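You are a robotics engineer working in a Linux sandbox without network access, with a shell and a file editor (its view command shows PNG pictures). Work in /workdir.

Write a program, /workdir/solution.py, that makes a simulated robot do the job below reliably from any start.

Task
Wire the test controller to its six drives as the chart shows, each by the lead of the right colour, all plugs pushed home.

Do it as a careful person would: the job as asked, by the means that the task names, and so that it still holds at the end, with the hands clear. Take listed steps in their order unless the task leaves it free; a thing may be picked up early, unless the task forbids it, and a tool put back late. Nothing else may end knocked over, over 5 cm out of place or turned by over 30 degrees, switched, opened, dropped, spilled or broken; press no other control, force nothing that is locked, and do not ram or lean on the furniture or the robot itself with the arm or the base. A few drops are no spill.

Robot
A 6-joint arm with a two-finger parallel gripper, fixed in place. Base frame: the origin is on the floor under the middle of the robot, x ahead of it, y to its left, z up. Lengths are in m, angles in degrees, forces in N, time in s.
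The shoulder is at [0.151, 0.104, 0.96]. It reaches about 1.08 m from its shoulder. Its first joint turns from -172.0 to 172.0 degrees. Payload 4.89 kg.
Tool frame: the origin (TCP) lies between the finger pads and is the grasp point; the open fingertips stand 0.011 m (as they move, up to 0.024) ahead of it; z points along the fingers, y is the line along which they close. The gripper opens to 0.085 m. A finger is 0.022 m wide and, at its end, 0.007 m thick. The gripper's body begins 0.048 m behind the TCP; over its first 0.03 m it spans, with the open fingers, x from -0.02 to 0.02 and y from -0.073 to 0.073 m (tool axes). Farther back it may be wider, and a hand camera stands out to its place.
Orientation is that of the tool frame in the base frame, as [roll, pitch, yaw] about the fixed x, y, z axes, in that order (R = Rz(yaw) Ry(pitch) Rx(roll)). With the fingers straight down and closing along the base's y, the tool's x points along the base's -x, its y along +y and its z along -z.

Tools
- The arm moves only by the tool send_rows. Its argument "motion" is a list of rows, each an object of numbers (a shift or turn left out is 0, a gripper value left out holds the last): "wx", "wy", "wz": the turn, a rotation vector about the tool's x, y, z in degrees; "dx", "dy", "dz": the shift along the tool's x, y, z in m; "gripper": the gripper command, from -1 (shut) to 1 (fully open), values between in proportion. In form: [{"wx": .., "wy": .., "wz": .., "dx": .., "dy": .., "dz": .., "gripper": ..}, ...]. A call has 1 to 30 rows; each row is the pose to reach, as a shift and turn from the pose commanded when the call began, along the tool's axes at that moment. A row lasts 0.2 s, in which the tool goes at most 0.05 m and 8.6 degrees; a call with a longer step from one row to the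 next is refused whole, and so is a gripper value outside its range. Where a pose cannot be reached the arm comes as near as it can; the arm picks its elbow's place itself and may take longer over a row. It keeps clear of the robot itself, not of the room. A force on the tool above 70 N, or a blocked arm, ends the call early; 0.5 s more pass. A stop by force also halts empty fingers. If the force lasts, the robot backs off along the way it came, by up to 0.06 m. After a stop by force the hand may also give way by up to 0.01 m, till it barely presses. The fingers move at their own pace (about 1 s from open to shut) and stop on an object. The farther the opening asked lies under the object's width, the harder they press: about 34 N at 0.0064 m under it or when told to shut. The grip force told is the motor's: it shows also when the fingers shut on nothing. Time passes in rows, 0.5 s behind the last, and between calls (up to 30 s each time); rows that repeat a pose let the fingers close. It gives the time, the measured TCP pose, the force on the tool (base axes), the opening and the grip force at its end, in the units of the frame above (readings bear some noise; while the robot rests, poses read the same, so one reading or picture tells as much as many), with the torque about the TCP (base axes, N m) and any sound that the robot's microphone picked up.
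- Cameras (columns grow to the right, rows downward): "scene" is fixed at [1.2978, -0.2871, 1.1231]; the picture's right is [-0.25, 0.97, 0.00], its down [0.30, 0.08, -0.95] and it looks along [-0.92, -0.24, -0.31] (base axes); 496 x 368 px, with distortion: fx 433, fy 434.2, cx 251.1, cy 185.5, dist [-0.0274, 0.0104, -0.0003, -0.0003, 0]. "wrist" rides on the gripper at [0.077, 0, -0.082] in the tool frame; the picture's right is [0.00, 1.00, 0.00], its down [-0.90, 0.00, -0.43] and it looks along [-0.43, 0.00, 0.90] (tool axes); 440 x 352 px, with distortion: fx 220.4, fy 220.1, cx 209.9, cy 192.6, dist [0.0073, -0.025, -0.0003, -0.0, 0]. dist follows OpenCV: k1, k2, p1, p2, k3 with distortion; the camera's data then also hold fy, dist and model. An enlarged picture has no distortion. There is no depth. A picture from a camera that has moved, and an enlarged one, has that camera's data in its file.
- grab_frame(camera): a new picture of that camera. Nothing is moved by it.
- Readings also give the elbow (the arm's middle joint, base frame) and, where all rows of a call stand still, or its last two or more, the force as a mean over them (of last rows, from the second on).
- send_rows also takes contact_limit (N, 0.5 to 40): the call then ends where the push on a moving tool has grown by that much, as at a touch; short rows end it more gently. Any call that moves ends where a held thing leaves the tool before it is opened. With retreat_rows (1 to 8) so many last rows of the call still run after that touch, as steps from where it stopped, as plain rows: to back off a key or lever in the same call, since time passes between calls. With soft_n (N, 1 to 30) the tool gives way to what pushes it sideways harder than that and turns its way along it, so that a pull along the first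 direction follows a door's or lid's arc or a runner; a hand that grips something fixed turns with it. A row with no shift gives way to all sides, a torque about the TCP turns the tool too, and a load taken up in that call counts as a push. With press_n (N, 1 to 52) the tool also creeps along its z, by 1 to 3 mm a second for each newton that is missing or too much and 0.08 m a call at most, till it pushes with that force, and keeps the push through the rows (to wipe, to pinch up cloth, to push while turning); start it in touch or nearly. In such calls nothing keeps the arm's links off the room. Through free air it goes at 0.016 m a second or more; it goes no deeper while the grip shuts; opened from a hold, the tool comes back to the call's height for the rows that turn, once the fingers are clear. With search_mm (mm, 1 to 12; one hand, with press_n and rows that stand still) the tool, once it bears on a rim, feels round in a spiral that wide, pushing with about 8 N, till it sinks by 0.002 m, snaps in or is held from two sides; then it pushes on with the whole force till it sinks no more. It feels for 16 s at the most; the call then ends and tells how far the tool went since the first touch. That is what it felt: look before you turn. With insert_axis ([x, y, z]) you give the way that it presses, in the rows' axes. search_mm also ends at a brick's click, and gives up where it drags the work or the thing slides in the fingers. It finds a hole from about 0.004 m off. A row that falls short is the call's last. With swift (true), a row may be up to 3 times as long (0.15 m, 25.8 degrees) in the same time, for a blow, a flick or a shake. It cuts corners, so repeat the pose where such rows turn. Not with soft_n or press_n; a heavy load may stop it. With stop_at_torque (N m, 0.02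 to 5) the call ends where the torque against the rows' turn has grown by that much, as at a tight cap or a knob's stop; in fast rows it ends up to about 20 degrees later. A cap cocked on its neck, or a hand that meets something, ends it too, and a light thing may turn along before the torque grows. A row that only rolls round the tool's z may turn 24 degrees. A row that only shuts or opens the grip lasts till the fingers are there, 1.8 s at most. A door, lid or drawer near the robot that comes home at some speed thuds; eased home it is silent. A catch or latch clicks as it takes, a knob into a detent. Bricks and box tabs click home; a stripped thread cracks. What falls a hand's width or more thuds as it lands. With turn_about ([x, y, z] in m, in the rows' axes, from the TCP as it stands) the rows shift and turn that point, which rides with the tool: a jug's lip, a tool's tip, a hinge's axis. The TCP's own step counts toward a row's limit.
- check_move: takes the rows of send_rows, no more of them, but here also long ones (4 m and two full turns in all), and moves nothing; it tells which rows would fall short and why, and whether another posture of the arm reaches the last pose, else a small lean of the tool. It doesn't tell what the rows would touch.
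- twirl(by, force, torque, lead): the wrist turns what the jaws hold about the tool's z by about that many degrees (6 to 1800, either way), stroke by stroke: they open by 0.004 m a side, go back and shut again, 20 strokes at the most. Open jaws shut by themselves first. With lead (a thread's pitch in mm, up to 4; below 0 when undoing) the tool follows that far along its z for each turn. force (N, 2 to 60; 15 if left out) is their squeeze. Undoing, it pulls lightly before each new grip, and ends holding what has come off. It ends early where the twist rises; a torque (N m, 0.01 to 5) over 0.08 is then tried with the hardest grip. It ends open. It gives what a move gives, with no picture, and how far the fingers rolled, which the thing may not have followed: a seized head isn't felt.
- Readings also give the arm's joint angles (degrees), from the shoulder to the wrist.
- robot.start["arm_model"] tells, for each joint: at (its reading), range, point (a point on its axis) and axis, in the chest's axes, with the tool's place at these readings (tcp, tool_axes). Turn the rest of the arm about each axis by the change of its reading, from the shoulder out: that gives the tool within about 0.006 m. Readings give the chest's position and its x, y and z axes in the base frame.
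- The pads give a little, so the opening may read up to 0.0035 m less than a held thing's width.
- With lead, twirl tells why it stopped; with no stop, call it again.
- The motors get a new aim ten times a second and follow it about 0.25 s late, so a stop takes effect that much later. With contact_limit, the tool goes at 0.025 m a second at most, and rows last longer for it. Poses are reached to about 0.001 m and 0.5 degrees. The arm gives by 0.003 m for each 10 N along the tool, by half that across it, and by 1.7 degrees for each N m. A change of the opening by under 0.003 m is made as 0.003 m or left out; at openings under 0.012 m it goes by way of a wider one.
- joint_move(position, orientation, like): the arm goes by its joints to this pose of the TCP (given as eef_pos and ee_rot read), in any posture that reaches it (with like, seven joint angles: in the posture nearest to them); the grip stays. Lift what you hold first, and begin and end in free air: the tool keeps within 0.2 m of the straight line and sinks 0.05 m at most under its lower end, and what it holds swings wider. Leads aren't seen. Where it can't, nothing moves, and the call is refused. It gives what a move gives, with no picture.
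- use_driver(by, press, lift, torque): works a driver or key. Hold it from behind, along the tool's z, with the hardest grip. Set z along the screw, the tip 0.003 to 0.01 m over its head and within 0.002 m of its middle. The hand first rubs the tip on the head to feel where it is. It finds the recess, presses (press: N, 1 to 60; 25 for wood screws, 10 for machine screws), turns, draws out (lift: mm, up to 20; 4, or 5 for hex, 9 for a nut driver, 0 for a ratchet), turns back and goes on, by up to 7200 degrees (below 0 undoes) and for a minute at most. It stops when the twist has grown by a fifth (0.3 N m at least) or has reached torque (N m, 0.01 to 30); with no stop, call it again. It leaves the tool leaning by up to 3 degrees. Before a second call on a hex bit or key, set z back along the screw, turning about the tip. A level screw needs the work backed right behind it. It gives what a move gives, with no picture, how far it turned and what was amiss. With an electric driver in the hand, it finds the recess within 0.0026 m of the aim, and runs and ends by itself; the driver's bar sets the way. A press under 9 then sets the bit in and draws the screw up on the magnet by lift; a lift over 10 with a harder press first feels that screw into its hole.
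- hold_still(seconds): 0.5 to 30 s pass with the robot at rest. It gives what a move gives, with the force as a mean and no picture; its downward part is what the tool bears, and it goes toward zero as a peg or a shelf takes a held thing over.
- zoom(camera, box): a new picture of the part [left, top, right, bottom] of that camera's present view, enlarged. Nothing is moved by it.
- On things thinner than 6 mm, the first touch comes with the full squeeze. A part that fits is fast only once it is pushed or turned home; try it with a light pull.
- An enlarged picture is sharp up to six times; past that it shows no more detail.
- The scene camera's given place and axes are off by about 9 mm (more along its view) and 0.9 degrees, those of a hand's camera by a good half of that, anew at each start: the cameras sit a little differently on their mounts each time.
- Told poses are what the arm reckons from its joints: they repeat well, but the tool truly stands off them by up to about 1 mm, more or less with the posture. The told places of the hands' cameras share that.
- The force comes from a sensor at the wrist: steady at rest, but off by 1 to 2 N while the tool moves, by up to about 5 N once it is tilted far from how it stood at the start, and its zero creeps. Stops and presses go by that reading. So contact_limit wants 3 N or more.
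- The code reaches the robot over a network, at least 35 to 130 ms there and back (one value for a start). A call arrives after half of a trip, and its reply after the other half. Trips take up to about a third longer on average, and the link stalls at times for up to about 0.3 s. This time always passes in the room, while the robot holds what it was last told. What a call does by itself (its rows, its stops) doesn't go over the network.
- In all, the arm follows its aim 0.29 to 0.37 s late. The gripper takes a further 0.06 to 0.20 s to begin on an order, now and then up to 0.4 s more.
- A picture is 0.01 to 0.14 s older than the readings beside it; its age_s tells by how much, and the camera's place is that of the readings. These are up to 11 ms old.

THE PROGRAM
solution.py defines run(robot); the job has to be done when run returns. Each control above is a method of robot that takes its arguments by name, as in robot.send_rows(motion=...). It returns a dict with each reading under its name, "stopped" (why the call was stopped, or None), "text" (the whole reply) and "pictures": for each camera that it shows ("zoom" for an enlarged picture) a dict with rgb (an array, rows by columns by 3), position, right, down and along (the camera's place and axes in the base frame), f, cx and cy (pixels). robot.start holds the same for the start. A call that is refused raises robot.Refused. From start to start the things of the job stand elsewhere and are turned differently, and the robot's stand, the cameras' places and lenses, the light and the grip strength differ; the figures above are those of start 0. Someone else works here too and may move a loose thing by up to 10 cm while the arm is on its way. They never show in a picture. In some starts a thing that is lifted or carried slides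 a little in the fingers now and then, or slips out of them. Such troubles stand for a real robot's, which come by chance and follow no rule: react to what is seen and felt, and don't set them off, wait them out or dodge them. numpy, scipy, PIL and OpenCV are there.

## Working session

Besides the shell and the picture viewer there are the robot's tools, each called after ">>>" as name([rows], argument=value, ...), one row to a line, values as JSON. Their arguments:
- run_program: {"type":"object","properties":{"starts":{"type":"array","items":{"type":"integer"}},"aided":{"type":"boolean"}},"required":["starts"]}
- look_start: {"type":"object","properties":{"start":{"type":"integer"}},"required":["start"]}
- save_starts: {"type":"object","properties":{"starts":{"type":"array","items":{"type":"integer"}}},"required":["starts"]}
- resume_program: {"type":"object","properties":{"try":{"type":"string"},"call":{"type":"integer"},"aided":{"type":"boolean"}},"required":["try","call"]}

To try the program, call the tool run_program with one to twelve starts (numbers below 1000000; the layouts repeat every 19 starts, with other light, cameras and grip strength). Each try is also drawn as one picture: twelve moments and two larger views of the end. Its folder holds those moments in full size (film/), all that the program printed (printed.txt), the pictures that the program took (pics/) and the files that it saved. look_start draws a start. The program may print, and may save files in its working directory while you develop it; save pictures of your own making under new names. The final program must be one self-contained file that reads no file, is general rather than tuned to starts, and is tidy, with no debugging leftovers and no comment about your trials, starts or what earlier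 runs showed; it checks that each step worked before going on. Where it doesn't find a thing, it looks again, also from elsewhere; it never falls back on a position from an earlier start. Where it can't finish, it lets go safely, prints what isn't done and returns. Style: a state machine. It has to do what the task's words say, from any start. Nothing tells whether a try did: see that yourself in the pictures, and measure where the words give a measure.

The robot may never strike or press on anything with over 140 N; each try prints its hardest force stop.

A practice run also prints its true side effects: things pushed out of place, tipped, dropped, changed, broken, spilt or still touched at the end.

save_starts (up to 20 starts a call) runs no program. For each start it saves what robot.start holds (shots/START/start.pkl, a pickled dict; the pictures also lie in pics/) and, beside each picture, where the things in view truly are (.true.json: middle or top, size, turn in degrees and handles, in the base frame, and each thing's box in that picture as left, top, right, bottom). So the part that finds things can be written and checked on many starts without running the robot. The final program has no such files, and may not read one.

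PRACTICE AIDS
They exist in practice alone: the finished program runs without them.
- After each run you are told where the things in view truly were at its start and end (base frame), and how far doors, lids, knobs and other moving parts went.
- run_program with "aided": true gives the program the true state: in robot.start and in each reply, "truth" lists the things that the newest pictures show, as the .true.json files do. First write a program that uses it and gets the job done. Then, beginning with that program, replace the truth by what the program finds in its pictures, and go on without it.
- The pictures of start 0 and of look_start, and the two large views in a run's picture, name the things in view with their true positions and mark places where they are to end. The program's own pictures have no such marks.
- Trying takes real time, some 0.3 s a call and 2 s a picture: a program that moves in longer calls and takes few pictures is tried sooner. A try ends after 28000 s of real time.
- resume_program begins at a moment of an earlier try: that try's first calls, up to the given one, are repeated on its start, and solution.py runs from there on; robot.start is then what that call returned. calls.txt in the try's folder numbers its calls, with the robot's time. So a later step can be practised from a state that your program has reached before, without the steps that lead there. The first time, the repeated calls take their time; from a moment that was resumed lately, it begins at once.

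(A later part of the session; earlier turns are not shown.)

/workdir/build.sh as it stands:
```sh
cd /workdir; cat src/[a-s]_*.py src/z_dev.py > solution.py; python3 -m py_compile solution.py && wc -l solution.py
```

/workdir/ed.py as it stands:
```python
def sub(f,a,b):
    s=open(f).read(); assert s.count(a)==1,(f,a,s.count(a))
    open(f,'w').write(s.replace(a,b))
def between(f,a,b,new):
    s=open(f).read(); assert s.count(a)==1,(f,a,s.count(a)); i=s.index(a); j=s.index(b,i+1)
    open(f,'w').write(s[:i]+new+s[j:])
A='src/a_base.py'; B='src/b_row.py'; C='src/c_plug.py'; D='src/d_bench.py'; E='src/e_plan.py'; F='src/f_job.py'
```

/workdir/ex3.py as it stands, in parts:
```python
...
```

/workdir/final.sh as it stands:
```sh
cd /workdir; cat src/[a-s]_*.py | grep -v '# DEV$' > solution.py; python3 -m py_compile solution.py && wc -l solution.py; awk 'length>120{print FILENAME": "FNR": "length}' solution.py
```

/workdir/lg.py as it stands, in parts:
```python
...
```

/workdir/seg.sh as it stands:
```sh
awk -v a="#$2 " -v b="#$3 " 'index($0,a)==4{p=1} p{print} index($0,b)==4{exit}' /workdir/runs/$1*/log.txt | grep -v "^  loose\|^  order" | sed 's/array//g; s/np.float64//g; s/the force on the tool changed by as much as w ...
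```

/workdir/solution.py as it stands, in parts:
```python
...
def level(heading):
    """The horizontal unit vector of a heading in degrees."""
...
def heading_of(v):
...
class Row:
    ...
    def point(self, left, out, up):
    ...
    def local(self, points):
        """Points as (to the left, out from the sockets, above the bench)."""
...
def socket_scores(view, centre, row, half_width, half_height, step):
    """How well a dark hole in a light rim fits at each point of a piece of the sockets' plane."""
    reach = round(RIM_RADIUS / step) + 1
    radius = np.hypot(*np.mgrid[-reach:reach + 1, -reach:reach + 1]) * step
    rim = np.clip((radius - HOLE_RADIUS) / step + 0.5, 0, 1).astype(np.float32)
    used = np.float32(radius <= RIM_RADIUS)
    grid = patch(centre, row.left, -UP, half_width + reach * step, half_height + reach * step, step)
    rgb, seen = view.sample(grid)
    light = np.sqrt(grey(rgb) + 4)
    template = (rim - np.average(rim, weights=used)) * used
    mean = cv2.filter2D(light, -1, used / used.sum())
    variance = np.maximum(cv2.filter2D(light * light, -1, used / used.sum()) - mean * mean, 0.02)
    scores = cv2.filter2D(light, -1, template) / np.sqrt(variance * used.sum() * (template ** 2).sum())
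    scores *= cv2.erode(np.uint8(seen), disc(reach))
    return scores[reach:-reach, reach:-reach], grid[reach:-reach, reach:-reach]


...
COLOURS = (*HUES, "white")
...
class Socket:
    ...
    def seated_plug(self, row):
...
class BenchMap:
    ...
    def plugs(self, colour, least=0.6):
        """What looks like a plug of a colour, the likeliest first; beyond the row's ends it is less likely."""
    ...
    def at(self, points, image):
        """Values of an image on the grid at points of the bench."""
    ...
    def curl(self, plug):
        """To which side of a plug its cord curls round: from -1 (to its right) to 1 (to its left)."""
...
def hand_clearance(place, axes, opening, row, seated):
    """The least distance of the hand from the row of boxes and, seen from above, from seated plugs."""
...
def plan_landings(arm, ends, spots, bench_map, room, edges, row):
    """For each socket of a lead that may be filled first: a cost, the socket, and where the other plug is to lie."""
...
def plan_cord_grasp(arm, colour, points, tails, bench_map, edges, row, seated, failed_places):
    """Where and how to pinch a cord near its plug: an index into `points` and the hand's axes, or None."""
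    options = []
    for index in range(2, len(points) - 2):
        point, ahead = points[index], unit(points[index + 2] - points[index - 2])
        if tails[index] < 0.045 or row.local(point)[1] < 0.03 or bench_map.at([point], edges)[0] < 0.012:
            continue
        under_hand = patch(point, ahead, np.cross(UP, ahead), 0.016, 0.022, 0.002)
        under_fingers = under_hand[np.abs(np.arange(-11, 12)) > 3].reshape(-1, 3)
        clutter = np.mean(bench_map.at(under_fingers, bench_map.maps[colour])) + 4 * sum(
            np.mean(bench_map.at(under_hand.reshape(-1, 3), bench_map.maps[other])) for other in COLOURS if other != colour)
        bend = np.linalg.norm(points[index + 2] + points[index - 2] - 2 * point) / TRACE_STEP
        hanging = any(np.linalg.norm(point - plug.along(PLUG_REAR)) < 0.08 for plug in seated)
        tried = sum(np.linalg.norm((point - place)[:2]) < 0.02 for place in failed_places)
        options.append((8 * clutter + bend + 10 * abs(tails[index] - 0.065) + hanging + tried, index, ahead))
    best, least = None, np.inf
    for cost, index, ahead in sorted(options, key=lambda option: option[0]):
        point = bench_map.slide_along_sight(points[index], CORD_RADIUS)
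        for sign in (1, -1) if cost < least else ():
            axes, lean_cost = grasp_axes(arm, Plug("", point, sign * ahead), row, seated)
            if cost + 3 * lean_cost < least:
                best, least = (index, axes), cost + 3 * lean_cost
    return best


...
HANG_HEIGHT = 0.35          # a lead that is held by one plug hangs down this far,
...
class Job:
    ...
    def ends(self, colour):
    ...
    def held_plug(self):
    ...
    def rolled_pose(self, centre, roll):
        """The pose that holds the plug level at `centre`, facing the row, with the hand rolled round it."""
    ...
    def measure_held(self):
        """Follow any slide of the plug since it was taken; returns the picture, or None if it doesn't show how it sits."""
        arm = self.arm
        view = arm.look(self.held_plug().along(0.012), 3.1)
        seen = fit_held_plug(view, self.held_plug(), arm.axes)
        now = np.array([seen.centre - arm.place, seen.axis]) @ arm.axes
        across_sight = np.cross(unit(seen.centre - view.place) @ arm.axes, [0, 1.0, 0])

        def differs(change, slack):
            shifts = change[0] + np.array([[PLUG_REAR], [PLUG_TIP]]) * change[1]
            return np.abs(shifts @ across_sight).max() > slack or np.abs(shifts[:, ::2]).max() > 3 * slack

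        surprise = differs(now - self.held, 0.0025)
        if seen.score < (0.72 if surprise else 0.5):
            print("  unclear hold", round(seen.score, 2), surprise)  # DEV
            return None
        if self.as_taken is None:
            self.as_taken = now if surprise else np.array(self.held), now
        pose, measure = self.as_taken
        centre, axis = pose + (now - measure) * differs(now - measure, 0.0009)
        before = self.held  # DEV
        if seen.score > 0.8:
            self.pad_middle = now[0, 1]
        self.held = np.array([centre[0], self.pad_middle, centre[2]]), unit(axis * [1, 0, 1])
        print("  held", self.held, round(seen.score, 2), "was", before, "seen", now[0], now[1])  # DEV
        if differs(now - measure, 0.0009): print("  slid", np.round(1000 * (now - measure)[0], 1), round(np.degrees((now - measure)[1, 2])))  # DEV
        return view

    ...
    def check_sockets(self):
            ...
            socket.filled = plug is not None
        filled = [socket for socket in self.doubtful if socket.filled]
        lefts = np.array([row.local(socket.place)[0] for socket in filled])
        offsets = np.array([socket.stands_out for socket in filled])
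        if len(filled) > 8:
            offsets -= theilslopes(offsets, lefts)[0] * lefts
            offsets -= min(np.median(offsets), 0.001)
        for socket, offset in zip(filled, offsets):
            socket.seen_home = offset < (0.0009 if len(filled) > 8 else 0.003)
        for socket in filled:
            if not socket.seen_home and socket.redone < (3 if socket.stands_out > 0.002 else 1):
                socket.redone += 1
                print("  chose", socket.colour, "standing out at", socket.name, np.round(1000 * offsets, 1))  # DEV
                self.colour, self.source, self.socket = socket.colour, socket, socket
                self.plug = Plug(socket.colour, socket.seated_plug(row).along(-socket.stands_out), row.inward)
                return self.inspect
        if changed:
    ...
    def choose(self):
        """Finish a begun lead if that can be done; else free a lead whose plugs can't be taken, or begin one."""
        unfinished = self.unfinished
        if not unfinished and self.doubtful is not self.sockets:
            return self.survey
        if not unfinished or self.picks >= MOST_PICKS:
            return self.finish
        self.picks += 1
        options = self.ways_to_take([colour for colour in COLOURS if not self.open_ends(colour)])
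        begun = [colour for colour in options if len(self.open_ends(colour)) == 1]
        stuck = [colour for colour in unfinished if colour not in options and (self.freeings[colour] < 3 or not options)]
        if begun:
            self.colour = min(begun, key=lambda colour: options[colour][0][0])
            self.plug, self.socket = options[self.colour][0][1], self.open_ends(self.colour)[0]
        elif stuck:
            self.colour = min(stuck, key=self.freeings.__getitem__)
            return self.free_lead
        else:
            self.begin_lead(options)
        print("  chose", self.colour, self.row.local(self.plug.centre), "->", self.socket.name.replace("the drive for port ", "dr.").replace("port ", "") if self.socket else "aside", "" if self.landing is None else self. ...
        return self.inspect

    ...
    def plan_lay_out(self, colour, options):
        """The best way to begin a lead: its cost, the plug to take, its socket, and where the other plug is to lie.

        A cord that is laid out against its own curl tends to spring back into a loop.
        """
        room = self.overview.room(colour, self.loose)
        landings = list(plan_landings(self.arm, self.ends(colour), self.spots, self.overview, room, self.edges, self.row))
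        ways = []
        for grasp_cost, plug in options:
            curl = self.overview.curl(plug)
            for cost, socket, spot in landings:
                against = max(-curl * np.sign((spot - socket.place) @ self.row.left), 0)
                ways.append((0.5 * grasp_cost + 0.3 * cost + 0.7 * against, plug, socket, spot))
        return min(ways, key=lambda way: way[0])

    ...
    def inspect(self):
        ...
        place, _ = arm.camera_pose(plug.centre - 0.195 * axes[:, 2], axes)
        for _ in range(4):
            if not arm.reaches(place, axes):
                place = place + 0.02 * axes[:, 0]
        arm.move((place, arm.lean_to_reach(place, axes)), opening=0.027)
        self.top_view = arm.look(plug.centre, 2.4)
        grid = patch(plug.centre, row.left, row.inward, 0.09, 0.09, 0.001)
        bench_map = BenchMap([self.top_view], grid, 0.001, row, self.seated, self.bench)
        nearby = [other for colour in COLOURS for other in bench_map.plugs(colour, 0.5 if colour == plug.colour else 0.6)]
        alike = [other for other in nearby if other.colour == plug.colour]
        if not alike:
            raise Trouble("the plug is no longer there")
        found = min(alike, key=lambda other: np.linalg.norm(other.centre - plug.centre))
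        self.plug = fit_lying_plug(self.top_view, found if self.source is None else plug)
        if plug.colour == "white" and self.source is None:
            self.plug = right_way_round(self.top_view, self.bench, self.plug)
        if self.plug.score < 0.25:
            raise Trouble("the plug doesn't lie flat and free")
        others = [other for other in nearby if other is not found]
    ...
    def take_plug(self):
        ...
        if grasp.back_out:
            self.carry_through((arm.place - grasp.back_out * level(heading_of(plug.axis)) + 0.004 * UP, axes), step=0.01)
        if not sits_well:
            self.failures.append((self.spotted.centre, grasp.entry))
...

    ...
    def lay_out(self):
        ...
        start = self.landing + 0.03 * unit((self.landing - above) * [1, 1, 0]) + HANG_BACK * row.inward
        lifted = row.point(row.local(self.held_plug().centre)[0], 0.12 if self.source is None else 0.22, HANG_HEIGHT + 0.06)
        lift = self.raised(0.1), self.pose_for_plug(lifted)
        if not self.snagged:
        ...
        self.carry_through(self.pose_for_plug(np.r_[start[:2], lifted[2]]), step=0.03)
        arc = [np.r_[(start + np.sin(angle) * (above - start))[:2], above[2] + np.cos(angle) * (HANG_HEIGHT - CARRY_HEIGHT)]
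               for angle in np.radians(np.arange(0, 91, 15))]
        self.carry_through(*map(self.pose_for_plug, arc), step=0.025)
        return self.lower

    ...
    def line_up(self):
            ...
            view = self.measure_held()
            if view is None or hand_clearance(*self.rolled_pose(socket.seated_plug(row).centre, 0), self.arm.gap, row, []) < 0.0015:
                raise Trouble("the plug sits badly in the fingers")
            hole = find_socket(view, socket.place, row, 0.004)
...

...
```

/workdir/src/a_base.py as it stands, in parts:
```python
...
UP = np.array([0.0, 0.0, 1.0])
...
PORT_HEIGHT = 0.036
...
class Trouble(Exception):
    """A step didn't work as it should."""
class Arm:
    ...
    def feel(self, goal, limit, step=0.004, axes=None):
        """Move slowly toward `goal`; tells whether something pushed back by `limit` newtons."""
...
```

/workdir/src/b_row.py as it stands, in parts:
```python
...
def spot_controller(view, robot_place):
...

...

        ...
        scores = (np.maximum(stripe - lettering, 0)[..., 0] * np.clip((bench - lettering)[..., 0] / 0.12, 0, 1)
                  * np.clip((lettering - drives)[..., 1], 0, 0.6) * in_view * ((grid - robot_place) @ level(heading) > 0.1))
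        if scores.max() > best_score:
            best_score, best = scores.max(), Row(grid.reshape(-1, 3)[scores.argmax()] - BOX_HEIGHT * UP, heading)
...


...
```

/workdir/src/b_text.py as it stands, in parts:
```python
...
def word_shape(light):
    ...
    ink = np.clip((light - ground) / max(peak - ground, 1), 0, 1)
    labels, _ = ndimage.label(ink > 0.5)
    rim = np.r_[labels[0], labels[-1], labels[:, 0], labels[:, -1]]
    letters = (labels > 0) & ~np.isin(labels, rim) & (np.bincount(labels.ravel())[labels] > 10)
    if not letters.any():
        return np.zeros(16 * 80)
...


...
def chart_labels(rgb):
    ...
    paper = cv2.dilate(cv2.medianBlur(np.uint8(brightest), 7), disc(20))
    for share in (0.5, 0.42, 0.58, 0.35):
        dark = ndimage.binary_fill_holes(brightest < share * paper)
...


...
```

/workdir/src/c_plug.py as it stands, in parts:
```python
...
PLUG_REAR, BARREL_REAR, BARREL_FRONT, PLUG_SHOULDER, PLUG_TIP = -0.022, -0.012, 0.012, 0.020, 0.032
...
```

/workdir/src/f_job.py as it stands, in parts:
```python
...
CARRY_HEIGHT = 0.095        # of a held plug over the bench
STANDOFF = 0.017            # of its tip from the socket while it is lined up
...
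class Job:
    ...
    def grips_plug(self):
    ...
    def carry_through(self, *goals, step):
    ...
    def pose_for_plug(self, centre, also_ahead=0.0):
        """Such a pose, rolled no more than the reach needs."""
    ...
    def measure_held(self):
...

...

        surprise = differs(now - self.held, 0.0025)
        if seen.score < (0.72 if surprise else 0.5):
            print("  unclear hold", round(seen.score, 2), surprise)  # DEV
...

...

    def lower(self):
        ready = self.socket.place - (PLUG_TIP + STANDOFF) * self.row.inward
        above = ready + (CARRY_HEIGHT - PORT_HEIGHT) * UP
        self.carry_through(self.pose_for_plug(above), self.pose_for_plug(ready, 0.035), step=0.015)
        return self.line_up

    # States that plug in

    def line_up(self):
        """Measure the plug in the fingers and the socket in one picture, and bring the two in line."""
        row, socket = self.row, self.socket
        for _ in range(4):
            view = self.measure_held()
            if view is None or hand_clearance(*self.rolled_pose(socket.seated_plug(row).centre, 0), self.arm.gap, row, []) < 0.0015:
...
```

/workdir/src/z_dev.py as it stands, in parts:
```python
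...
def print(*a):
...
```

View /workdir/tmp/v.png

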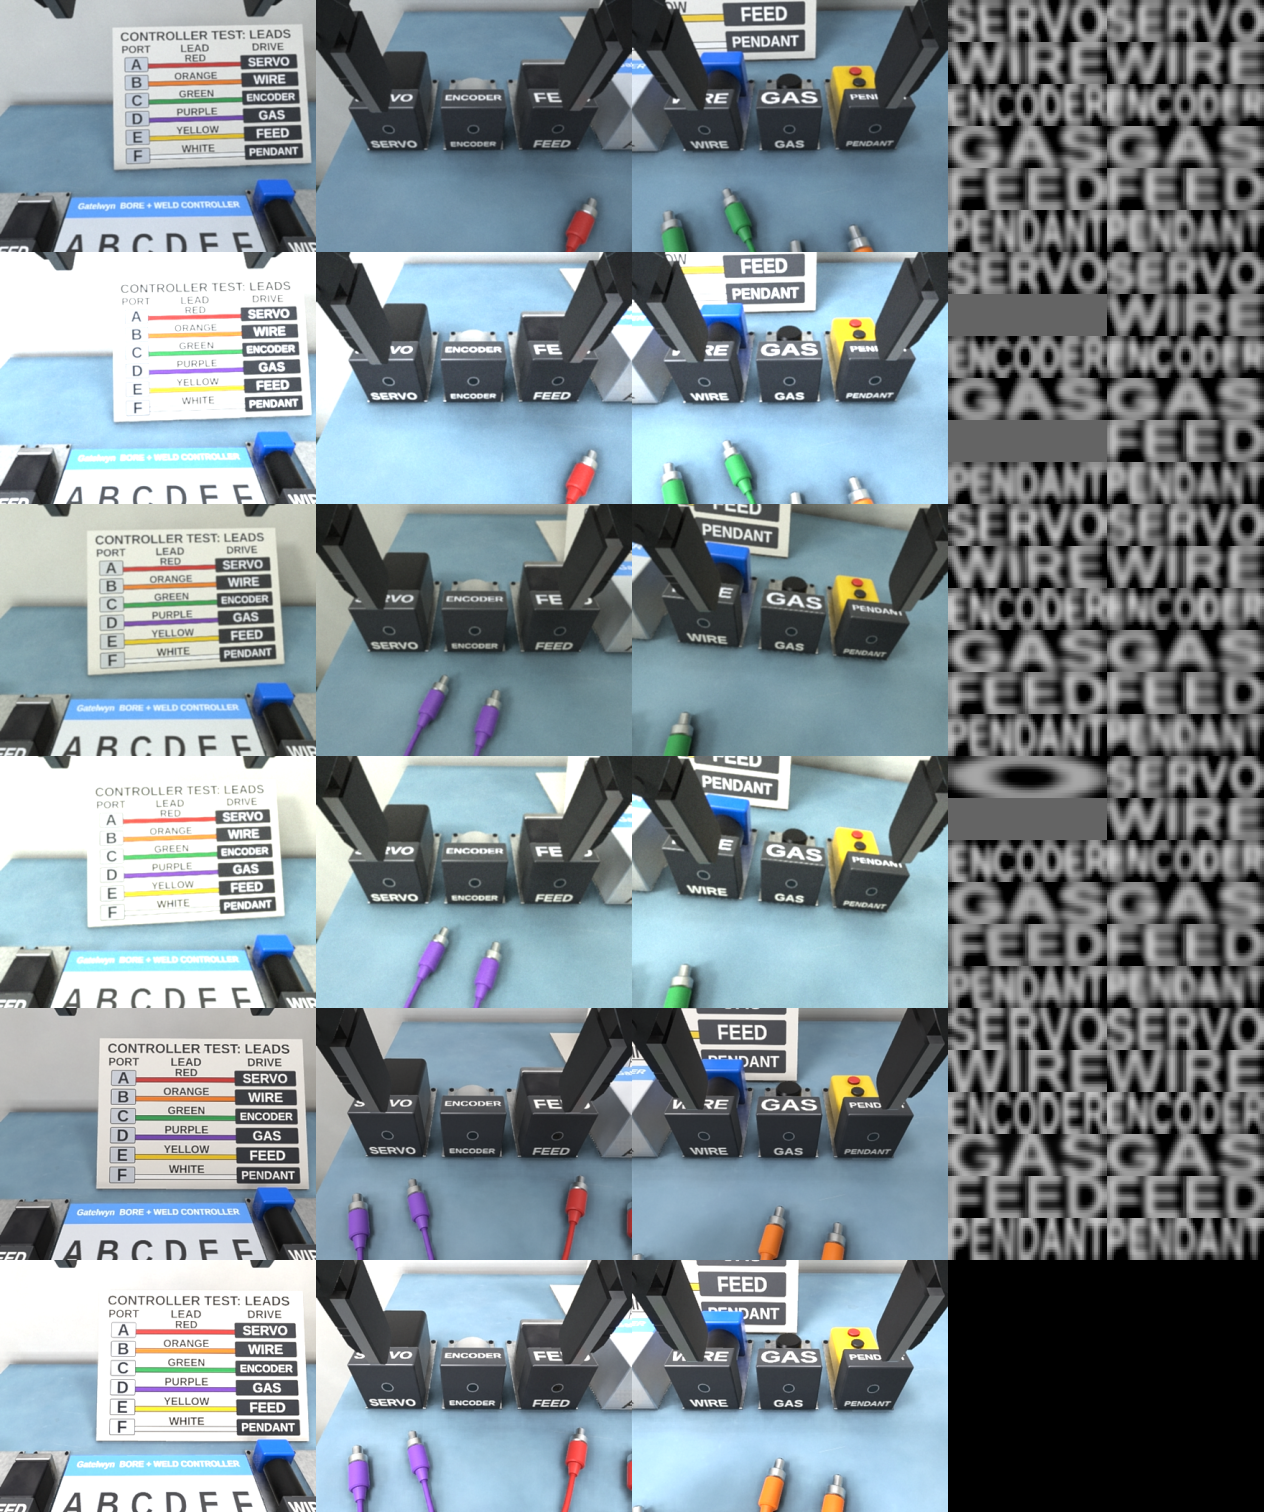

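```bash
cd /workdir; python3 - <<'EOF'
from ed import *
T='src/b_text.py'
between(T,'    labels, _ = ndimage.label(ink > 0.5)','    if not letters.any():','''    middle = np.s_[len(ink) // 3:-len(ink) // 3, len(ink.T) // 4:-len(ink.T) // 4]
    for threshold in (0.5, 0.7, 0.9):
        labels, _ = ndimage.label(ink > threshold)
        rim = np.r_[labels[0], labels[-1], labels[:, 0], labels[:, -1]]
        letters = (labels > 0) & ~np.isin(labels, rim) & (np.bincount(labels.ravel())[labels] > 10)
        if letters[middle].sum() > 0.85 * np.count_nonzero(labels[middle]):
            break
''')
sub(T,'(0.5, 0.42, 0.58, 0.35)','(0.5, 0.42, 0.58, 0.35, 0.66, 0.75)')
EOF
python3 ex2.py 015 018 019 020 | grep -v "110 ok | None ok | 232 ok | 246 ok"; python3 ex3.py | head -30
```

```text
015_start204 [118. 144. 151.] | 110 ok | None ok | 232 ok | 246 ports True drives 6 None None
018_start305 None
[[ 0.91  0.3  -0.08  0.15  0.15  0.08]
 [ 0.21  0.95  0.06  0.09  0.12  0.07]
 [-0.01  0.02  0.83  0.18  0.08  0.09]
 [ 0.12  0.03  0.08  0.97  0.08 -0.01]
 [ 0.18  0.04  0.15  0.09  0.97 -0.03]
 [ 0.06  0.04  0.22  0.    0.05  0.85]]
018_start305 232
[[ 0.95  0.28  0.05  0.2   0.2   0.17]
 [ 0.2   0.91  0.04  0.03  0.12  0.05]
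 [ 0.05  0.07  0.72  0.21  0.06  0.11]
 [ 0.16  0.08  0.12  0.95 -0.02  0.05]
 [ 0.17  0.06  0.17  0.01  0.95 -0.04]
 [ 0.2   0.13  0.27  0.09  0.05  0.94]]
018_start310 None
[[ 0.92  0.28 -0.02  0.15  0.08  0.2 ]
 [ 0.24  0.93  0.11  0.14  0.15  0.2 ]
 [ 0.    0.04  0.87  0.16  0.13  0.18]
 [ 0.15  0.1   0.16  0.96  0.06  0.07]
 [ 0.17  0.02  0.21  0.18  0.9  -0.05]
 [ 0.13  0.05  0.19  0.05  0.08  0.8 ]]
018_start310 232
[[ 0.84  0.2  -0.07  0.11  0.06  0.15]
 [ 0.24  0.89  0.1   0.07  0.04  0.15]
 [ 0.07  0.1   0.85  0.21  0.13  0.18]
 [ 0.21  0.11  0.16  0.97  0.08  0.1 ]
 [ 0.17  0.12  0.21  0.08  0.93 -0.04]
 [ 0.19  0.16  0.25  0.08  0.05  0.88]]
020_start502 None
[[ 0.92  0.23 -0.12  0.09  0.21  0.04]
```

```bash
cd /workdir; cat > lf.py <<'EOF'
import glob,re,numpy as np
out=[]
for d in sorted(glob.glob('runs/01[5-9]*')+glob.glob('runs/02*')):
    prev=None
    for l in open(d+'/log.txt'):
        if l.startswith('state'): s=l.split()[1]
        m=re.match(r'   #(\d+) .*F=\[(.*?)\]',l)
        if m:
            F=np.array(eval(m.group(2)))
            if s=='lower' and prev is not None: out.append((np.linalg.norm(F-prev),d[5:],m.group(1),F-prev))
            prev=F
out.sort(key=lambda o:-o[0]); print(len(out))
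for o in out[:14]: print(o)
EOF
python3 lf.py; grep -h "^  held" runs/01[89]*/log.txt runs/02*/log.txt | sed 's/.*)) \([0-9.]*\) was.*/\1/' | sort -n | head -20 | tr '\n' ' '
```

```text
0.43 0.52 0.53 0.53 0.54 0.62 0.62 0.64 0.64 0.65 0.66 0.67 0.69 0.69 0.69 0.72 0.73 0.74 0.74 0.74 Traceback (most recent call last):
  File "/workdir/lf.py", line 5, in <module>
    for l in open(d+'/log.txt'):
             ~~~~^^^^^^^^^^^^^^
FileNotFoundError: [Errno 2] No such file or directory: 'runs/016_start202/log.txt'
```

```bash
cd /workdir; sed -i "s#glob.glob('runs/01\[5-9\]\*')#glob.glob('runs/01[5789]*')#" lf.py; python3 lf.py; grep -H "^  held" runs/01[89]*/log.txt runs/02*/log.txt | sed 's/\(runs.*\)\/log.txt.*)) \([0-9.]*\) was.*/\2 \1/' | sort -n | head -16
```

```text
0.43 runs/018_start321
0.52 runs/020_start511
0.53 runs/020_start511
0.53 runs/020_start511
0.54 runs/018_start321
0.62 runs/018_start308
0.62 runs/018_start321
0.64 runs/018_start308
0.64 runs/018_start308
0.65 runs/018_start321
0.66 runs/020_start506
0.67 runs/018_start321
0.69 runs/018_start321
0.69 runs/020_start510
0.69 runs/020_start510
0.72 runs/020_start506Traceback (most recent call last):
  File "/workdir/lf.py", line 5, in <module>
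    for l in open(d+'/log.txt'):
             ~~~~^^^^^^^^^^^^^^
FileNotFoundError: [Errno 2] No such file or directory: 'runs/017_start207/log.txt'
```

```bash
cd /workdir; sed -i "s#glob.glob('runs/01\[5789\]\*')#glob.glob('runs/01[589]*')#" lf.py; python3 lf.py; grep -n -B3 -A8 "0.6[24] was" runs/018_start308/log.txt | cut -c1-220 | head -60
```

```text
399
(np.float64(9.392550239418473), '020_start511', '92', array([2.1, 1. , 9.1]))
(np.float64(2.23606797749979), '018_start321', '109', array([-0.8,  2. ,  0.6]))
(np.float64(2.1725560982400434), '015_start204', '268', array([2. , 0.6, 0.6]))
(np.float64(1.8708286933869709), '018_start314', '66', array([ 0.6, -1.7,  0.5]))
(np.float64(1.8574175621006712), '018_start321', '184', array([ 1. , -1.4, -0.7]))
(np.float64(1.6401219466856727), '020_start509', '69', array([ 0.6, -0.8,  1.3]))
(np.float64(1.6309506430300091), '015_start204', '93', array([0.3, 0.1, 1.6]))
(np.float64(1.5427248620541512), '015_start200', '103', array([0.2, 0.3, 1.5]))
(np.float64(1.5066519173319364), '020_start501', '356', array([0.5, 0.9, 1.1]))
(np.float64(1.503329637837291), '015_start203', '50', array([-1.2, -0.1,  0.9]))
(np.float64(1.4966629547095764), '019_start408', '288', array([ 0.4, -1.2,  0.8]))
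(np.float64(1.469693845669907), '015_start206', '144', array([ 0.4, -1. ,  1. ]))
(np.float64(1.4594519519326423), '019_start401', '70', array([0.8, 1. , 0.7]))
(np.float64(1.4317821063276355), '019_start402', '253', array([ 0. , -1.3,  0.6]))
442-   #189 t=335.4 send n=6  p=[0.4016, -0.5206, 0.7918] r=[180.0, -0.3, 89.8] F=[0.1, -0.5, 0.0] gap=0.0156  
443-state line_up
444-   #190 zoom
445:  held (array([ 0.0032, -0.0005,  0.0175]), array([-0.9785, -0.    ,  0.2061])) 0.64 was (array([0.0003, 0.    , 0.0166]), array([-1.    ,  0.    , -0.0035])) seen [ 0.0047 -0.0005  0.016 ] [-0.9778  0.0001  0.2094]
446-  slid [ 3.  -0.5  1. ] 12
447-  hole [ 0.0002 -0.      0.0008]
448-   #191 t=337.2 send n=3  p=[0.4022, -0.5195, 0.7934] r=[179.9, 11.8, 89.8] F=[-0.4, -0.2, -0.4] gap=0.0156  
449-   #192 zoom
450:  held (array([ 0.0026, -0.0004,  0.0184]), array([-0.9837, -0.    ,  0.1801])) 0.64 was (array([ 0.0032, -0.0005,  0.0175]), array([-0.9785, -0.    ,  0.2061])) seen [ 0.004  -0.0004  0.0168] [-0.983   0.      0.183
451-  slid [ 2.3 -0.4  1.8] 11
452-  hole None
453-state enter
454-   #193 t=339.1 send n=3  p=[0.4033, -0.5318, 0.7945] r=[-180.0, 10.7, 90.3] F=[-0.5, 0.8, -0.5] gap=0.0156  
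455-  miss [-0.0021 -0.004  -0.0006]
456-   #194 t=341.7 send n=14 {'contact_limit': 12} p=[0.403, -0.5431, 0.7942] r=[180.0, 10.5, 89.8] F=[0.0, 2.1, -0.4] gap=0.0156 stopped in row 10: the force on the tool changed by as much as was ask 
457-  depth 0.0073
458-state push_home
--
682-   #295 t=529.7 send n=2 {'contact_limit': 4} p=[0.2528, -0.4053, 0.7641] r=[-179.9, -0.2, -169.5] F=[-0.6, 0.0, 0.3] gap=0.022  
683-   #296 t=531.0 send n=1  p=[0.2529, -0.4054, 0.7642] r=[179.7, 0.0, -169.5] F=[0.04, 0.1, 0.1] gap=0.0152  
684-   #297 zoom
685:  held (array([0.0126, 0.0001, 0.0149]), array([-0.9989, -0.    ,  0.046 ])) 0.62 was (array([0.    , 0.    , 0.0153]), array([-0.9984,  0.    ,  0.0565])) seen [0.0126 0.0001 0.0149] [-0.9989 -0.0001  0.046 ]
686-state lay_out
687-   #298 t=536.4 send n=20  p=[0.24, -0.4581, 1.1652] r=[-180.0, 2.5, 89.7] F=[-0.1, 0.2, -0.7] gap=0.0156  
688-   #299 t=537.9 send n=4  p=[0.3049, -0.4465, 1.165] r=[179.9, 3.1, 89.7] F=[-0.7, 0.2, -0.5] gap=0.0156  
689-   #300 t=543.4 send n=24  p=[0.0125, -0.5145, 0.8498] r=[-168.0, 2.2, 90.3] F=[-0.4, -0.4, 0.3] gap=0.0156  
690-state lower
691-   #301 t=545.5 send n=7  p=[0.0125, -0.5304, 0.7912] r=[-167.9, 2.9, 90.8] F=[-0.2, 0.5, 0.5] gap=0.0156  
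692-state line_up
693-   #302 zoom
```

```bash
cd /workdir; python3 - <<'EOF'
from ed import *
sub(F,'(0.72 if surprise else 0.5)','(0.72 if surprise else 0.6)')
between(F,'    def lower(self):','    # States that plug in','''    def lower(self):
        ready = self.socket.place - (PLUG_TIP + STANDOFF) * self.row.inward
        above = self.pose_for_plug(ready + (CARRY_HEIGHT - PORT_HEIGHT) * UP)
        self.carry_through(above, step=0.015)
        place, axes = self.pose_for_plug(ready, 0.035)
        if self.arm.feel(place, 4.5, step=0.01, axes=axes):
            self.carry_through(above, step=0.015)
            raise Trouble("the plug meets something on its way down")
        if not self.grips_plug():
            raise Trouble("the plug has slipped")
        return self.line_up

''')
EOF
bash final.sh; grep -n "standing\|seated purple" runs/020_start510/log.txt | cut -c1-200
```

```text
1940 solution.py
solution.py: 386: 124
solution.py: 1216: 124
solution.py: 1407: 123
solution.py: 1571: 121
solution.py: 1607: 122
solution.py: 1705: 122
solution.py: 1750: 121
solution.py: 1780: 124
solution.py: 1787: 124
solution.py: 1826: 132
824:  seated purple 1.7 0.94 1.0
834:  seated purple 0.9 0.93 1.0
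850:  chose purple standing out at port D [-0.1 -0.3 -0.1 -0.3  0.8  0.3  1.2  1.8 -0.1  0.1  0.2 -0.4]
879:  seated purple 1.6 0.91 1.0
889:  seated purple -0.4 0.97 1.0
905:  chose purple standing out at the drive for port D [-0.2 -0.1  0.  -0.5  0.9  0.   0.   1.9  0.  -0.  -0.1 -0.2]
934:  seated purple -0.3 0.95 1.0
944:  seated purple -0.5 0.95 1.0
```

```bash
cd /workdir; python3 lg.py 020_start510 | cut -c1-260 | head -60; ls runs/020_start510; cat runs/020_start510/printed.txt | tail -30 | cut -c1-300
```

```text
 drives [0.3701, 0.2852, 0.2003] drives [-0.1998, -0.2849, -0.3699] chart [red, orange, green, purple, yellow, white] [0 3 1 4 2 5]
#19 orange [-0.311 0.072] -> aside p0.84 1.0 g0.0 p0.86 0.92 aside [-0.28 0.2]
#35 green [-0.153 0.057] -> aside p0.86 0.98 g0.0 p0.91 0.94 touch 0.0008 aside [-0.14 0.2] curl -0.17
#52 white [-0.045 0.083] -> F [-0.29 0.19] p0.78 0.99 g0.0 p0.86 0.94 d0.0074 <snap> d0.0117
#73 white [-0.312 0.149] -> dr.F p0.84 0.99 g0.0 p0.87 0.94 d0.0062 <snap> d0.0108 curl 1.0
#92 purple [0.345 0.077] -> dr.D [-0.05 0.22] p0.86 0.96 g0.0 p0.86 0.96 d0.0074 <snap> d0.0118
#113 purple [-0.107 0.176] -> D p0.87 0.96 g2.779,0.027,-0.032,0.0,0.0 p0.85 0.9 touch 0.0006 !! #123 take_plug: the fingers dont hold the plug alone
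#128 purple [-0.078 0.169] -> D p0.89 0.97 g0.73,0.022,0.008,0.0,0.0 p0.91 0.94 d0.0094 <snap> d0.0133
#149 yellow [0.076 0.041] -> aside p0.89 1.0 g2.016,0.022,-0.028,-0.008,0.0 p0.93 0.95 aside [0.04 0.21] curl 1.0
#167 red [0.168 0.068] -> A [0.28 0.22] p0.86 0.97 g0.0 p0.91 0.98 d0.0079 <snap> d0.0122
#188 red [0.362 0.138] -> dr.A p0.74 1.0 g0.0 p0.85 0.96 d0.0079 <snap> d0.0127 curl 1.0
#207 yellow [0.007 0.198] -> E [0.21 0.2] p0.85 0.99 g0.0 p0.88 0.9 touch 0.0005 d0.0075 <snap> d0.0119
#229 yellow [0.129 0.175] -> dr.E p0.88 1.0 g0.0 p0.86 0.91 d0.0083 <snap> d0.0126 curl 1.0
#248 green [-0.193 0.087] -> C [0.28 0.22] p0.83 0.97 g0.028 p0.87 0.93 touch 0.0006 slid [-1.2 0. 1.4] -4 slid [-1.7 0. 2.1] -6 d0.0097 <snap> d0.0131
#272 green [0.244 0.172] -> dr.C p0.85 0.97 g0.0 p0.88 0.94 d0.0085 <snap> d0.0128 curl 1.0
#291 orange [-0.357 0.118] -> dr.B [0.07 0.21] p0.83 1.0 g0.25 p0.87 0.88 touch 0.0009 slid [-0.8 0.1 -0.3] -1 d0.0087 <snap> d0.0129 trapped orange
#313 orange anew from the dr.for port B to the dr.for port B [0.07 0.21] 1.0 p0.83 1.0 g0.0 p0.76 0.74 <pop> d0.008 <snap> d0.0123
#335 orange [0.019 0.176] -> B p0.89 1.0 g0.0 p0.9 0.94 d0.0085 <snap> d0.0129
#372 purple standing out at port D [-0.1 -0.3 -0.1 -0.3 0.8 0.3 1.2 1.8 -0.1 0.1 0.2 -0.4] p0.74 0.97 g0.0 p0.75 0.79
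#404 purple standing out at the dr.for port D [-0.2 -0.1 0. -0.5 0.9 0. 0. 1.9 0. -0. -0.1 -0.2] p0.74 0.98 g0.0 p0.62 0.68 !! #438 filled 12 home 12 picks 17 troubles 1 t 788.9
calls.txt
film
film.png
log.txt
pics
printed.txt
rec.pkl
solution.py
real 1229 s; filled 12 home 12 picks 17 troubles 1 t 788.9
```

```bash
cd /workdir; sed -n 815,950p runs/020_start510/log.txt | grep -v "zoom$" | cut -c1-210; bash seg.sh 020_start510 105 112 | tail -14
```

```text
state survey
   #352 t=692.5 send n=10  p=[0.3803, -0.5463, 1.1689] r=[179.8, -6.9, 90.1] F=[-0.5, 0.0, -0.2] gap=0.0259  
state check_sockets
   #355 t=696.6 send n=12  p=[0.0549, -0.6676, 0.9082] r=[179.9, 0.0, 90.2] F=[0.1, -0.1, 0.0] gap=0.0259  
  seated white -0.3 0.9 1.0
  seated purple 1.7 0.94 1.0
   #358 t=699.0 send n=6  p=[0.2253, -0.667, 0.9075] r=[-179.9, 0.0, 90.2] F=[-0.7, -0.1, -0.5] gap=0.0259  
  seated orange -0.4 0.88 1.0
  seated white -0.0 0.82 1.0
   #361 t=701.1 send n=5  p=[0.3581, -0.6673, 0.9075] r=[-179.8, 0.0, 90.2] F=[-0.9, -0.5, -0.2] gap=0.0259  
  seated yellow -0.4 0.92 1.0
  seated purple 0.9 0.93 1.0
  seated green 0.4 0.94 1.0
   #365 t=703.5 send n=5  p=[0.493, -0.6666, 0.907] r=[-180.0, 0.2, 89.6] F=[-0.2, -0.6, 0.0] gap=0.0259  
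  seated orange -0.5 0.95 1.0
  seated red -0.6 0.99 1.0
   #368 t=705.6 send n=5  p=[0.6253, -0.6662, 0.9072] r=[-179.8, 0.2, 90.1] F=[-0.5, -0.1, 0.4] gap=0.0259  
  seated yellow -0.5 0.92 1.0
  seated green -0.4 0.96 1.0
   #371 t=708.2 send n=6  p=[0.7949, -0.6659, 0.9076] r=[163.7, 17.9, 87.4] F=[0.0, -0.1, -0.3] gap=0.0259  
  seated red -1.0 0.91 1.0
  chose purple standing out at port D [-0.1 -0.3 -0.1 -0.3  0.8  0.3  1.2  1.8 -0.1  0.1  0.2 -0.4]
state inspect
   #373 t=711.8 send n=13  p=[0.358, -0.7278, 0.8914] r=[-179.9, 0.0, 90.3] F=[-0.3, -0.3, 0.3] gap=0.0259  
  plug [-0.0228  0.0208  0.0351] [ 0.0216 -0.9998  0.0032] 0.74 0.97
  grasp {'cost': np.float64(0.0), 'opening': np.float64(0.027), 'entry': np.float64(0.0), 'hold': np.float64(0.0), 'back_out': np.float64(0.0)} [ 0.  0. -1.]
state take_plug
   #375 t=713.8 send n=4  p=[0.3569, -0.6495, 0.8402] r=[-179.6, 0.0, 91.1] F=[-0.1, 0.0, 0.6] gap=0.0259  
  plug [-0.0227  0.0207  0.0356] [ 0.0198 -0.9994  0.0275] 0.75 0.79
   #377 t=715.3 send n=3  p=[0.3569, -0.6497, 0.8114] r=[-180.0, 0.2, 91.6] F=[-0.6, -0.5, 0.7] gap=0.0259  
   #378 t=717.9 send n=9 {'contact_limit': 4} p=[0.358, -0.6496, 0.79] r=[-180.0, 0.2, 91.1] F=[0.1, 0.0, 0.6] gap=0.0259  
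   #379 t=719.5 send n=1  p=[0.3574, -0.6493, 0.79] r=[-180.0, 0.2, 91.0] F=[-1.76, 0.27, 0.46] gap=0.0157  
  held (array([-0.0003, -0.0001,  0.015 ]), array([-0.9997,  0.    , -0.024 ])) 0.74 was (array([-0.0003, -0.0001,  0.015 ]), array([-0.9997,  0.    , -0.024 ])) seen [ 0.0005 -0.0001  0.0137] [-1.     -0.0029 
state push_again
   #381 t=722.3 send n=11 {'contact_limit': 20} p=[0.3575, -0.6509, 0.7902] r=[-179.7, -0.6, 90.6] F=[-3.4, 2.4, 0.6] gap=0.0157 stopped in row 6: the force on the tool changed by as much as was aske 
state let_go
   #382 t=724.1 send n=1  p=[0.3575, -0.6509, 0.7902] r=[-179.7, -0.5, 90.6] F=[-0.68, -0.14, 0.32] gap=0.0259  
   #383 t=727.7 send n=8 {'contact_limit': 6} p=[0.3585, -0.6516, 0.8597] r=[179.9, -0.3, 91.1] F=[-0.8, -0.1, 0.0] gap=0.0259  
state survey
   #384 t=730.5 send n=10  p=[0.3816, -0.5449, 1.1689] r=[-179.8, -6.8, 89.9] F=[-0.4, -0.3, 0.1] gap=0.0259  
state check_sockets
   #387 t=734.8 send n=12  p=[0.0558, -0.6672, 0.9069] r=[179.8, -0.1, 90.0] F=[-0.1, -0.3, 0.4] gap=0.0259  
  seated white -0.4 0.88 1.0
  seated purple 1.6 0.91 1.0
   #390 t=737.3 send n=6  p=[0.2252, -0.6669, 0.908] r=[-179.8, 0.2, 90.0] F=[-0.9, -0.7, 0.3] gap=0.0259  
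  seated orange -0.8 0.84 1.0
  seated white -0.5 0.75 1.0
   #393 t=739.5 send n=5  p=[0.3583, -0.6659, 0.9075] r=[-180.0, -0.2, 90.0] F=[-0.5, 0.3, 0.7] gap=0.0259  
  seated yellow -0.3 0.95 1.0
  seated purple -0.4 0.97 1.0
  seated green 0.4 0.95 1.0
   #397 t=741.8 send n=5  p=[0.4932, -0.6663, 0.9074] r=[180.0, 0.1, 90.5] F=[-0.8, 0.0, 0.3] gap=0.0259  
  seated orange -0.4 0.96 1.0
  seated red -0.7 0.91 1.0
   #400 t=744.0 send n=5  p=[0.6254, -0.6667, 0.9074] r=[-179.9, 0.0, 90.0] F=[-0.6, -0.1, 0.2] gap=0.0259  
  seated yellow -0.5 0.97 1.0
  seated green -0.5 0.93 1.0
   #403 t=746.7 send n=6  p=[0.7954, -0.6666, 0.9075] r=[164.0, 18.1, 87.7] F=[-0.9, -0.1, -0.7] gap=0.0259  
  seated red -0.7 0.9 1.0
  chose purple standing out at the drive for port D [-0.2 -0.1  0.  -0.5  0.9  0.   0.   1.9  0.  -0.  -0.1 -0.2]
state inspect
   #405 t=751.5 send n=19  p=[0.0949, -0.7225, 0.8899] r=[179.8, 0.2, 89.7] F=[-0.2, -0.6, 0.5] gap=0.0259  
  plug [-0.2843  0.0219  0.0333] [-0.0169 -0.9999  0.001 ] 0.74 0.98
  grasp {'cost': np.float64(0.0), 'opening': np.float64(0.027), 'entry': np.float64(0.0), 'hold': np.float64(0.0), 'back_out': np.float64(0.0)} [ 0.  0. -1.]
state take_plug
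   #407 t=753.5 send n=4  p=[0.0953, -0.6487, 0.839] r=[-179.8, -0.1, 89.3] F=[-0.1, 0.0, 0.9] gap=0.0259  
  plug [-0.2842  0.0216  0.0357] [-0.0184 -0.9991  0.0377] 0.62 0.68
   #409 t=755.0 send n=3  p=[0.0949, -0.649, 0.8109] r=[-179.9, 0.2, 88.9] F=[-0.1, -0.1, 0.5] gap=0.0259  
   #410 t=757.6 send n=9 {'contact_limit': 4} p=[0.0966, -0.6493, 0.7904] r=[-179.9, 0.2, 88.9] F=[-0.3, -0.2, 0.5] gap=0.0259  
   #411 t=759.0 send n=1  p=[0.0961, -0.6491, 0.7904] r=[-179.8, 0.1, 88.8] F=[-1.37, 0.44, 0.35] gap=0.0161  
  held (array([ 0.0003, -0.0001,  0.0153]), array([-0.9994,  0.    , -0.036 ])) 0.69 was (array([ 0.0003, -0.0001,  0.0153]), array([-0.9994,  0.    , -0.036 ])) seen [ 0.0006 -0.0002  0.0144] [-0.9997 -0.0031 
state push_again
   #413 t=761.5 send n=11 {'contact_limit': 20} p=[0.0959, -0.6511, 0.7906] r=[-179.9, -0.5, 88.8] F=[-3.8, 2.2, 0.4] gap=0.0157 stopped in row 7: the force on the tool changed by as much as was aske 
state let_go
   #414 t=763.3 send n=1  p=[0.0958, -0.6511, 0.7906] r=[-180.0, -0.4, 88.8] F=[-0.56, 0.43, 0.29] gap=0.0259  
   #415 t=766.9 send n=8 {'contact_limit': 6} p=[0.0967, -0.6514, 0.8605] r=[-179.7, 0.0, 88.8] F=[-0.7, -0.5, -0.2] gap=0.0259  
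state survey
   #416 t=770.1 send n=12  p=[0.3794, -0.5448, 1.17] r=[179.7, -6.9, 90.2] F=[-0.2, -0.3, -0.4] gap=0.0259  
state check_sockets
   #419 t=774.5 send n=12  p=[0.0547, -0.6681, 0.9087] r=[-179.8, 0.0, 90.2] F=[-0.3, -0.4, 0.2] gap=0.0259  
  seated white -0.3 0.88 1.0
  seated purple -0.3 0.95 1.0
   #422 t=776.8 send n=6  p=[0.2258, -0.6664, 0.9084] r=[-179.7, 0.0, 90.2] F=[-0.9, 0.3, 0.5] gap=0.0259  
  seated orange -0.5 0.84 1.0
  seated white -0.2 0.82 1.0
   #425 t=779.0 send n=5  p=[0.3579, -0.667, 0.9072] r=[179.9, 0.2, 89.7] F=[0.0, -0.4, 0.0] gap=0.0259  
  seated yellow -0.5 0.95 1.0
  seated purple -0.5 0.95 1.0
  seated green 0.4 0.94 1.0
   #429 t=781.3 send n=5  p=[0.4927, -0.6666, 0.9078] r=[-179.8, -0.2, 90.2] F=[-0.3, -0.3, 0.0] gap=0.0259  
  seated orange -0.4 0.95 1.0
state enter
   #106 t=201.7 send n=3  p=[0.0946, -0.6344, 0.7928] r=[180.0, 0.0, 90.2] F=[-0.6, 0.5, -0.7] gap=0.0157  
  miss [ 0.0014 -0.0037 -0.0008]
   #107 t=204.2 send n=13 {'contact_limit': 12} p=[0.0951, -0.6456, 0.7924] r=[180.0, -0.4, 90.2] F=[-0.8, -0.7, 0.2] gap=0.0157 row 9: LIMIT 
  depth 0.0074
state push_home
   #108 t=206.3 send n=11 {'contact_limit': 18} p=[0.095, -0.6501, 0.7923] r=[179.8, -0.6, 89.8] F=[-0.4, 1.5, -0.1] gap=0.0157 row 8: LIMIT ['heard: snap']
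  depth 0.0118
state let_go
   #109 t=207.5 send n=1  p=[0.0948, -0.6508, 0.7925] r=[-179.9, -0.2, 89.8] F=[-0.65, 0.69, 0.5] gap=0.0259  
   #110 t=211.1 send n=7 {'contact_limit': 6} p=[0.0951, -0.6506, 0.8627] r=[-179.9, -0.2, 89.8] F=[-0.6, 0.3, -0.1] gap=0.0259  
state survey
   #111 t=214.3 send n=12  p=[0.3802, -0.5453, 1.1689] r=[-180.0, -7.0, 90.0] F=[-0.7, -0.3, 0.2] gap=0.0259  
   #112 zoom
```

```bash
cd /workdir; cat > so.py <<'EOF'
import glob,re,sys,numpy as np
from scipy.stats import theilslopes
L=np.array([-.37,-.285,-.2,-.1125,-.0675,-.0225,.0225,.0675,.1125,.2,.285,.37])
for d in sorted(sum((glob.glob(f'runs/{p}*') for p in sys.argv[1:]),[])):
    for blk in open(d+'/log.txt').read().split('state ')[1:]:
        v=re.findall(r'  seated (\w+) (\S+) (\S+) (\S+)',blk)
        if blk.startswith('check_sockets') and len(v)==12:
            o=np.array([float(x[1]) for x in v]); o=o-theilslopes(o,L)[0]*L; m=np.median(o); o-=m
            print(d[5:],round(m,1),' '.join(f'{x:4.1f}' for x in o))
EOF
python3 so.py 018 019 020
```

```text
018_start305 -0.7 -0.0 -0.1  0.5  0.3  0.0 -0.1 -0.1  0.2 -0.0  0.2  0.3 -0.1
018_start308 -0.6  0.0 -0.1  0.0 -0.0  0.9  0.0 -0.0  0.1 -0.1  0.5 -0.1 -0.0
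018_start309 -0.8  0.3 -0.0  0.1 -0.0 -0.0 -0.2 -0.3  0.2 -0.0  0.0  0.1  0.2
018_start310 -0.9 -0.1 -0.0 -0.1  0.1  0.0  0.2  0.1  0.0 -0.2 -0.1  0.0 -0.0
018_start312 -0.7  0.3 -0.2  0.2 -0.0  0.0 -0.2 -0.5  0.2 -0.1  0.0 -0.1  0.9
018_start314 -1.1 -0.1  0.0  0.1  0.2  0.1  0.1 -0.1  0.2 -0.1  0.0 -0.1  0.0
018_start316 -0.8 -0.1  0.1 -0.2  0.3  0.0  0.3  0.4 -0.1 -0.0 -0.0  0.3 -0.0
018_start321 -0.8 -0.0 -0.1  0.4  0.5 -0.0  2.8  0.2 -0.0  0.0 -0.1  0.2 -0.0
019_start399 -0.7  0.1  0.0 -0.0 -0.1 -0.1  0.3 -0.2 -0.1 -0.1  0.1  0.2  0.0
019_start402 -0.9  0.0  0.0  0.2  0.4 -0.1 -0.1 -0.0  0.1 -0.1 -0.0 -0.0  0.4
019_start403 -0.6  0.1  0.0 -0.1  0.8 -0.0 -0.1 -0.3  0.1 -0.2  0.6 -0.0  0.4
019_start408 -0.7  0.1  0.1 -0.1 -0.0 -0.1  0.1 -0.0 -0.1 -0.1  0.1  0.0  0.1
019_start412 -1.0  0.0  0.0 -0.2  0.0 -0.1 -0.1  0.0 -0.2 -0.2 -0.0  0.0  0.0
019_start416 -0.8  0.1  0.2 -0.1  0.1 -0.1 -0.1 -0.0 -0.0  0.0 -0.1  0.1  0.0
020_start496 -0.8  0.2 -0.2  0.1  0.6 -0.0 -0.2 -0.2  0.0 -0.1 -0.0  0.6  0.1
020_start502 -0.6 -0.1  0.2 -0.3 -0.1  0.1  0.1  0.6 -0.1  0.0  0.3 -0.0 -0.6
020_start505 -0.8 -0.2  0.2  0.2  0.3 -0.1  0.1 -0.1 -0.0 -0.0 -0.2  0.3  0.0
020_start506 -0.6  0.0 -0.0 -0.2 -0.1  0.7 -0.1  0.4  0.1 -0.3  0.2  0.5 -0.2
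020_start508 -0.6  0.1 -0.0 -0.2  0.1 -0.0  0.1  0.0 -0.4 -0.4 -0.4  0.3  0.4
020_start509 -0.7  0.0 -0.2  0.0 -0.1  0.1 -0.0 -0.1  0.1 -0.3  0.0 -0.3  0.4
020_start510 -0.4 -0.3  1.7 -0.3  0.2 -0.1  1.2  0.8 -0.1 -0.1  0.1  0.3 -0.2
020_start510 -0.4 -0.1  1.9 -0.5 -0.1  0.1  0.0  0.8  0.0 -0.2 -0.0  0.0 -0.1
020_start510 -0.4  0.0  0.0 -0.1  0.2 -0.1 -0.1  0.8  0.0 -0.0 -0.0  0.1 -0.3
020_start511 -0.5  0.3 -0.1  0.0 -0.2  0.0 -0.1 -0.3  0.2 -0.0  0.0 -0.3  0.0
020_start512 -0.9  0.0 -0.3  0.1 -0.0  0.2  0.0 -0.2 -0.1 -0.3  0.1 -0.3  0.2
```

```bash
cd /workdir; python3 - <<'EOF'
from ed import *
sub(B,'''                  * np.clip((lettering - drives)[..., 1], 0, 0.6) * in_view * ((grid - robot_place) @ level(heading) > 0.1))
''','''                  * np.clip((lettering - drives)[..., 1], 0, 0.6) * in_view * faces_robot)
''')
sub(B,'''> 0.97
        scores =''','''> 0.97
        faces_robot = (grid - robot_place) @ level(heading) > 0.1
        scores =''')
sub(E,'''        clutter = np.mean(bench_map.at(under_fingers, bench_map.maps[colour])) + 4 * sum(
            np.mean(bench_map.at(under_hand.reshape(-1, 3), bench_map.maps[other])) for other in COLOURS if other != colour)
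''','''        clutter = np.mean(bench_map.at(under_fingers, bench_map.maps[colour]))
        clutter += 4 * sum(np.mean(bench_map.at(under_hand.reshape(-1, 3), bench_map.maps[other]))
                           for other in COLOURS if other != colour)
''')
sub(F,'''"""Follow any slide of the plug since it was taken; returns the picture, or None if it doesn't show how it sits."""''','''"""Follow any slide of the plug since it was taken; returns the picture, or None if that isn't clear."""''')
sub(F,'''        stuck = [colour for colour in unfinished if colour not in options and (self.freeings[colour] < 3 or not options)]
''','''        stuck = [colour for colour in unfinished
                 if colour not in options and (self.freeings[colour] < 3 or not options)]
''')
sub(F,'''        room = self.overview.room(colour, self.loose)
        landings = list(plan_landings(self.arm, self.ends(colour), self.spots, self.overview, room, self.edges, self.row))
''','''        overview, ends = self.overview, self.ends(colour)
        room = overview.room(colour, self.loose)
        landings = list(plan_landings(self.arm, ends, self.spots, overview, room, self.edges, self.row))
''')
sub(F,'            curl = self.overview.curl(plug)\n','            curl = overview.curl(plug)\n')
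sub(F,'''        nearby = [other for colour in COLOURS for other in bench_map.plugs(colour, 0.5 if colour == plug.colour else 0.6)]
''','''        nearby = [other for colour in COLOURS
                  for other in bench_map.plugs(colour, 0.5 if colour == plug.colour else 0.6)]
''')
sub(F,'''            self.carry_through((arm.place - grasp.back_out * level(heading_of(plug.axis)) + 0.004 * UP, axes), step=0.01)
''','''            behind = arm.place - grasp.back_out * level(heading_of(plug.axis)) + 0.004 * UP
            self.carry_through((behind, axes), step=0.01)
''')
sub(F,'''        lifted = row.point(row.local(self.held_plug().centre)[0], 0.12 if self.source is None else 0.22, HANG_HEIGHT + 0.06)
''','''        left = row.local(self.held_plug().centre)[0]
        lifted = row.point(left, 0.12 if self.source is None else 0.22, HANG_HEIGHT + 0.06)
''')
sub(F,'''        arc = [np.r_[(start + np.sin(angle) * (above - start))[:2], above[2] + np.cos(angle) * (HANG_HEIGHT - CARRY_HEIGHT)]
               for angle in np.radians(np.arange(0, 91, 15))]
''','''        drop = HANG_HEIGHT - CARRY_HEIGHT
        arc = [np.r_[(start + np.sin(angle) * (above - start))[:2], above[2] + np.cos(angle) * drop]
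               for angle in np.radians(np.arange(0, 91, 15))]
''')
sub(F,'''            if view is None or hand_clearance(*self.rolled_pose(socket.seated_plug(row).centre, 0), self.arm.gap, row, []) < 0.0015:
''','''            at_home = self.rolled_pose(socket.seated_plug(row).centre, 0)
            if view is None or hand_clearance(*at_home, self.arm.gap, row, []) < 0.0015:
''')
sub(F,'(0.0009 if len(filled) > 8','(0.0007 if len(filled) > 8')
EOF
bash final.sh; python3 -m pyflakes solution.py 2>&1 | head; bash build.sh; mkdir -p bak/v21; cp src/* bak/v21/; python3 -c "
print([(s,s%19) for s in (501,609,612,614,618,619,620,624,625,613)])"
```

```text
1949 solution.py
python3.13: No module named pyflakes
2021 solution.py
[(501, 7), (609, 1), (612, 4), (614, 6), (618, 10), (619, 11), (620, 12), (624, 16), (625, 17), (613, 5)]
```

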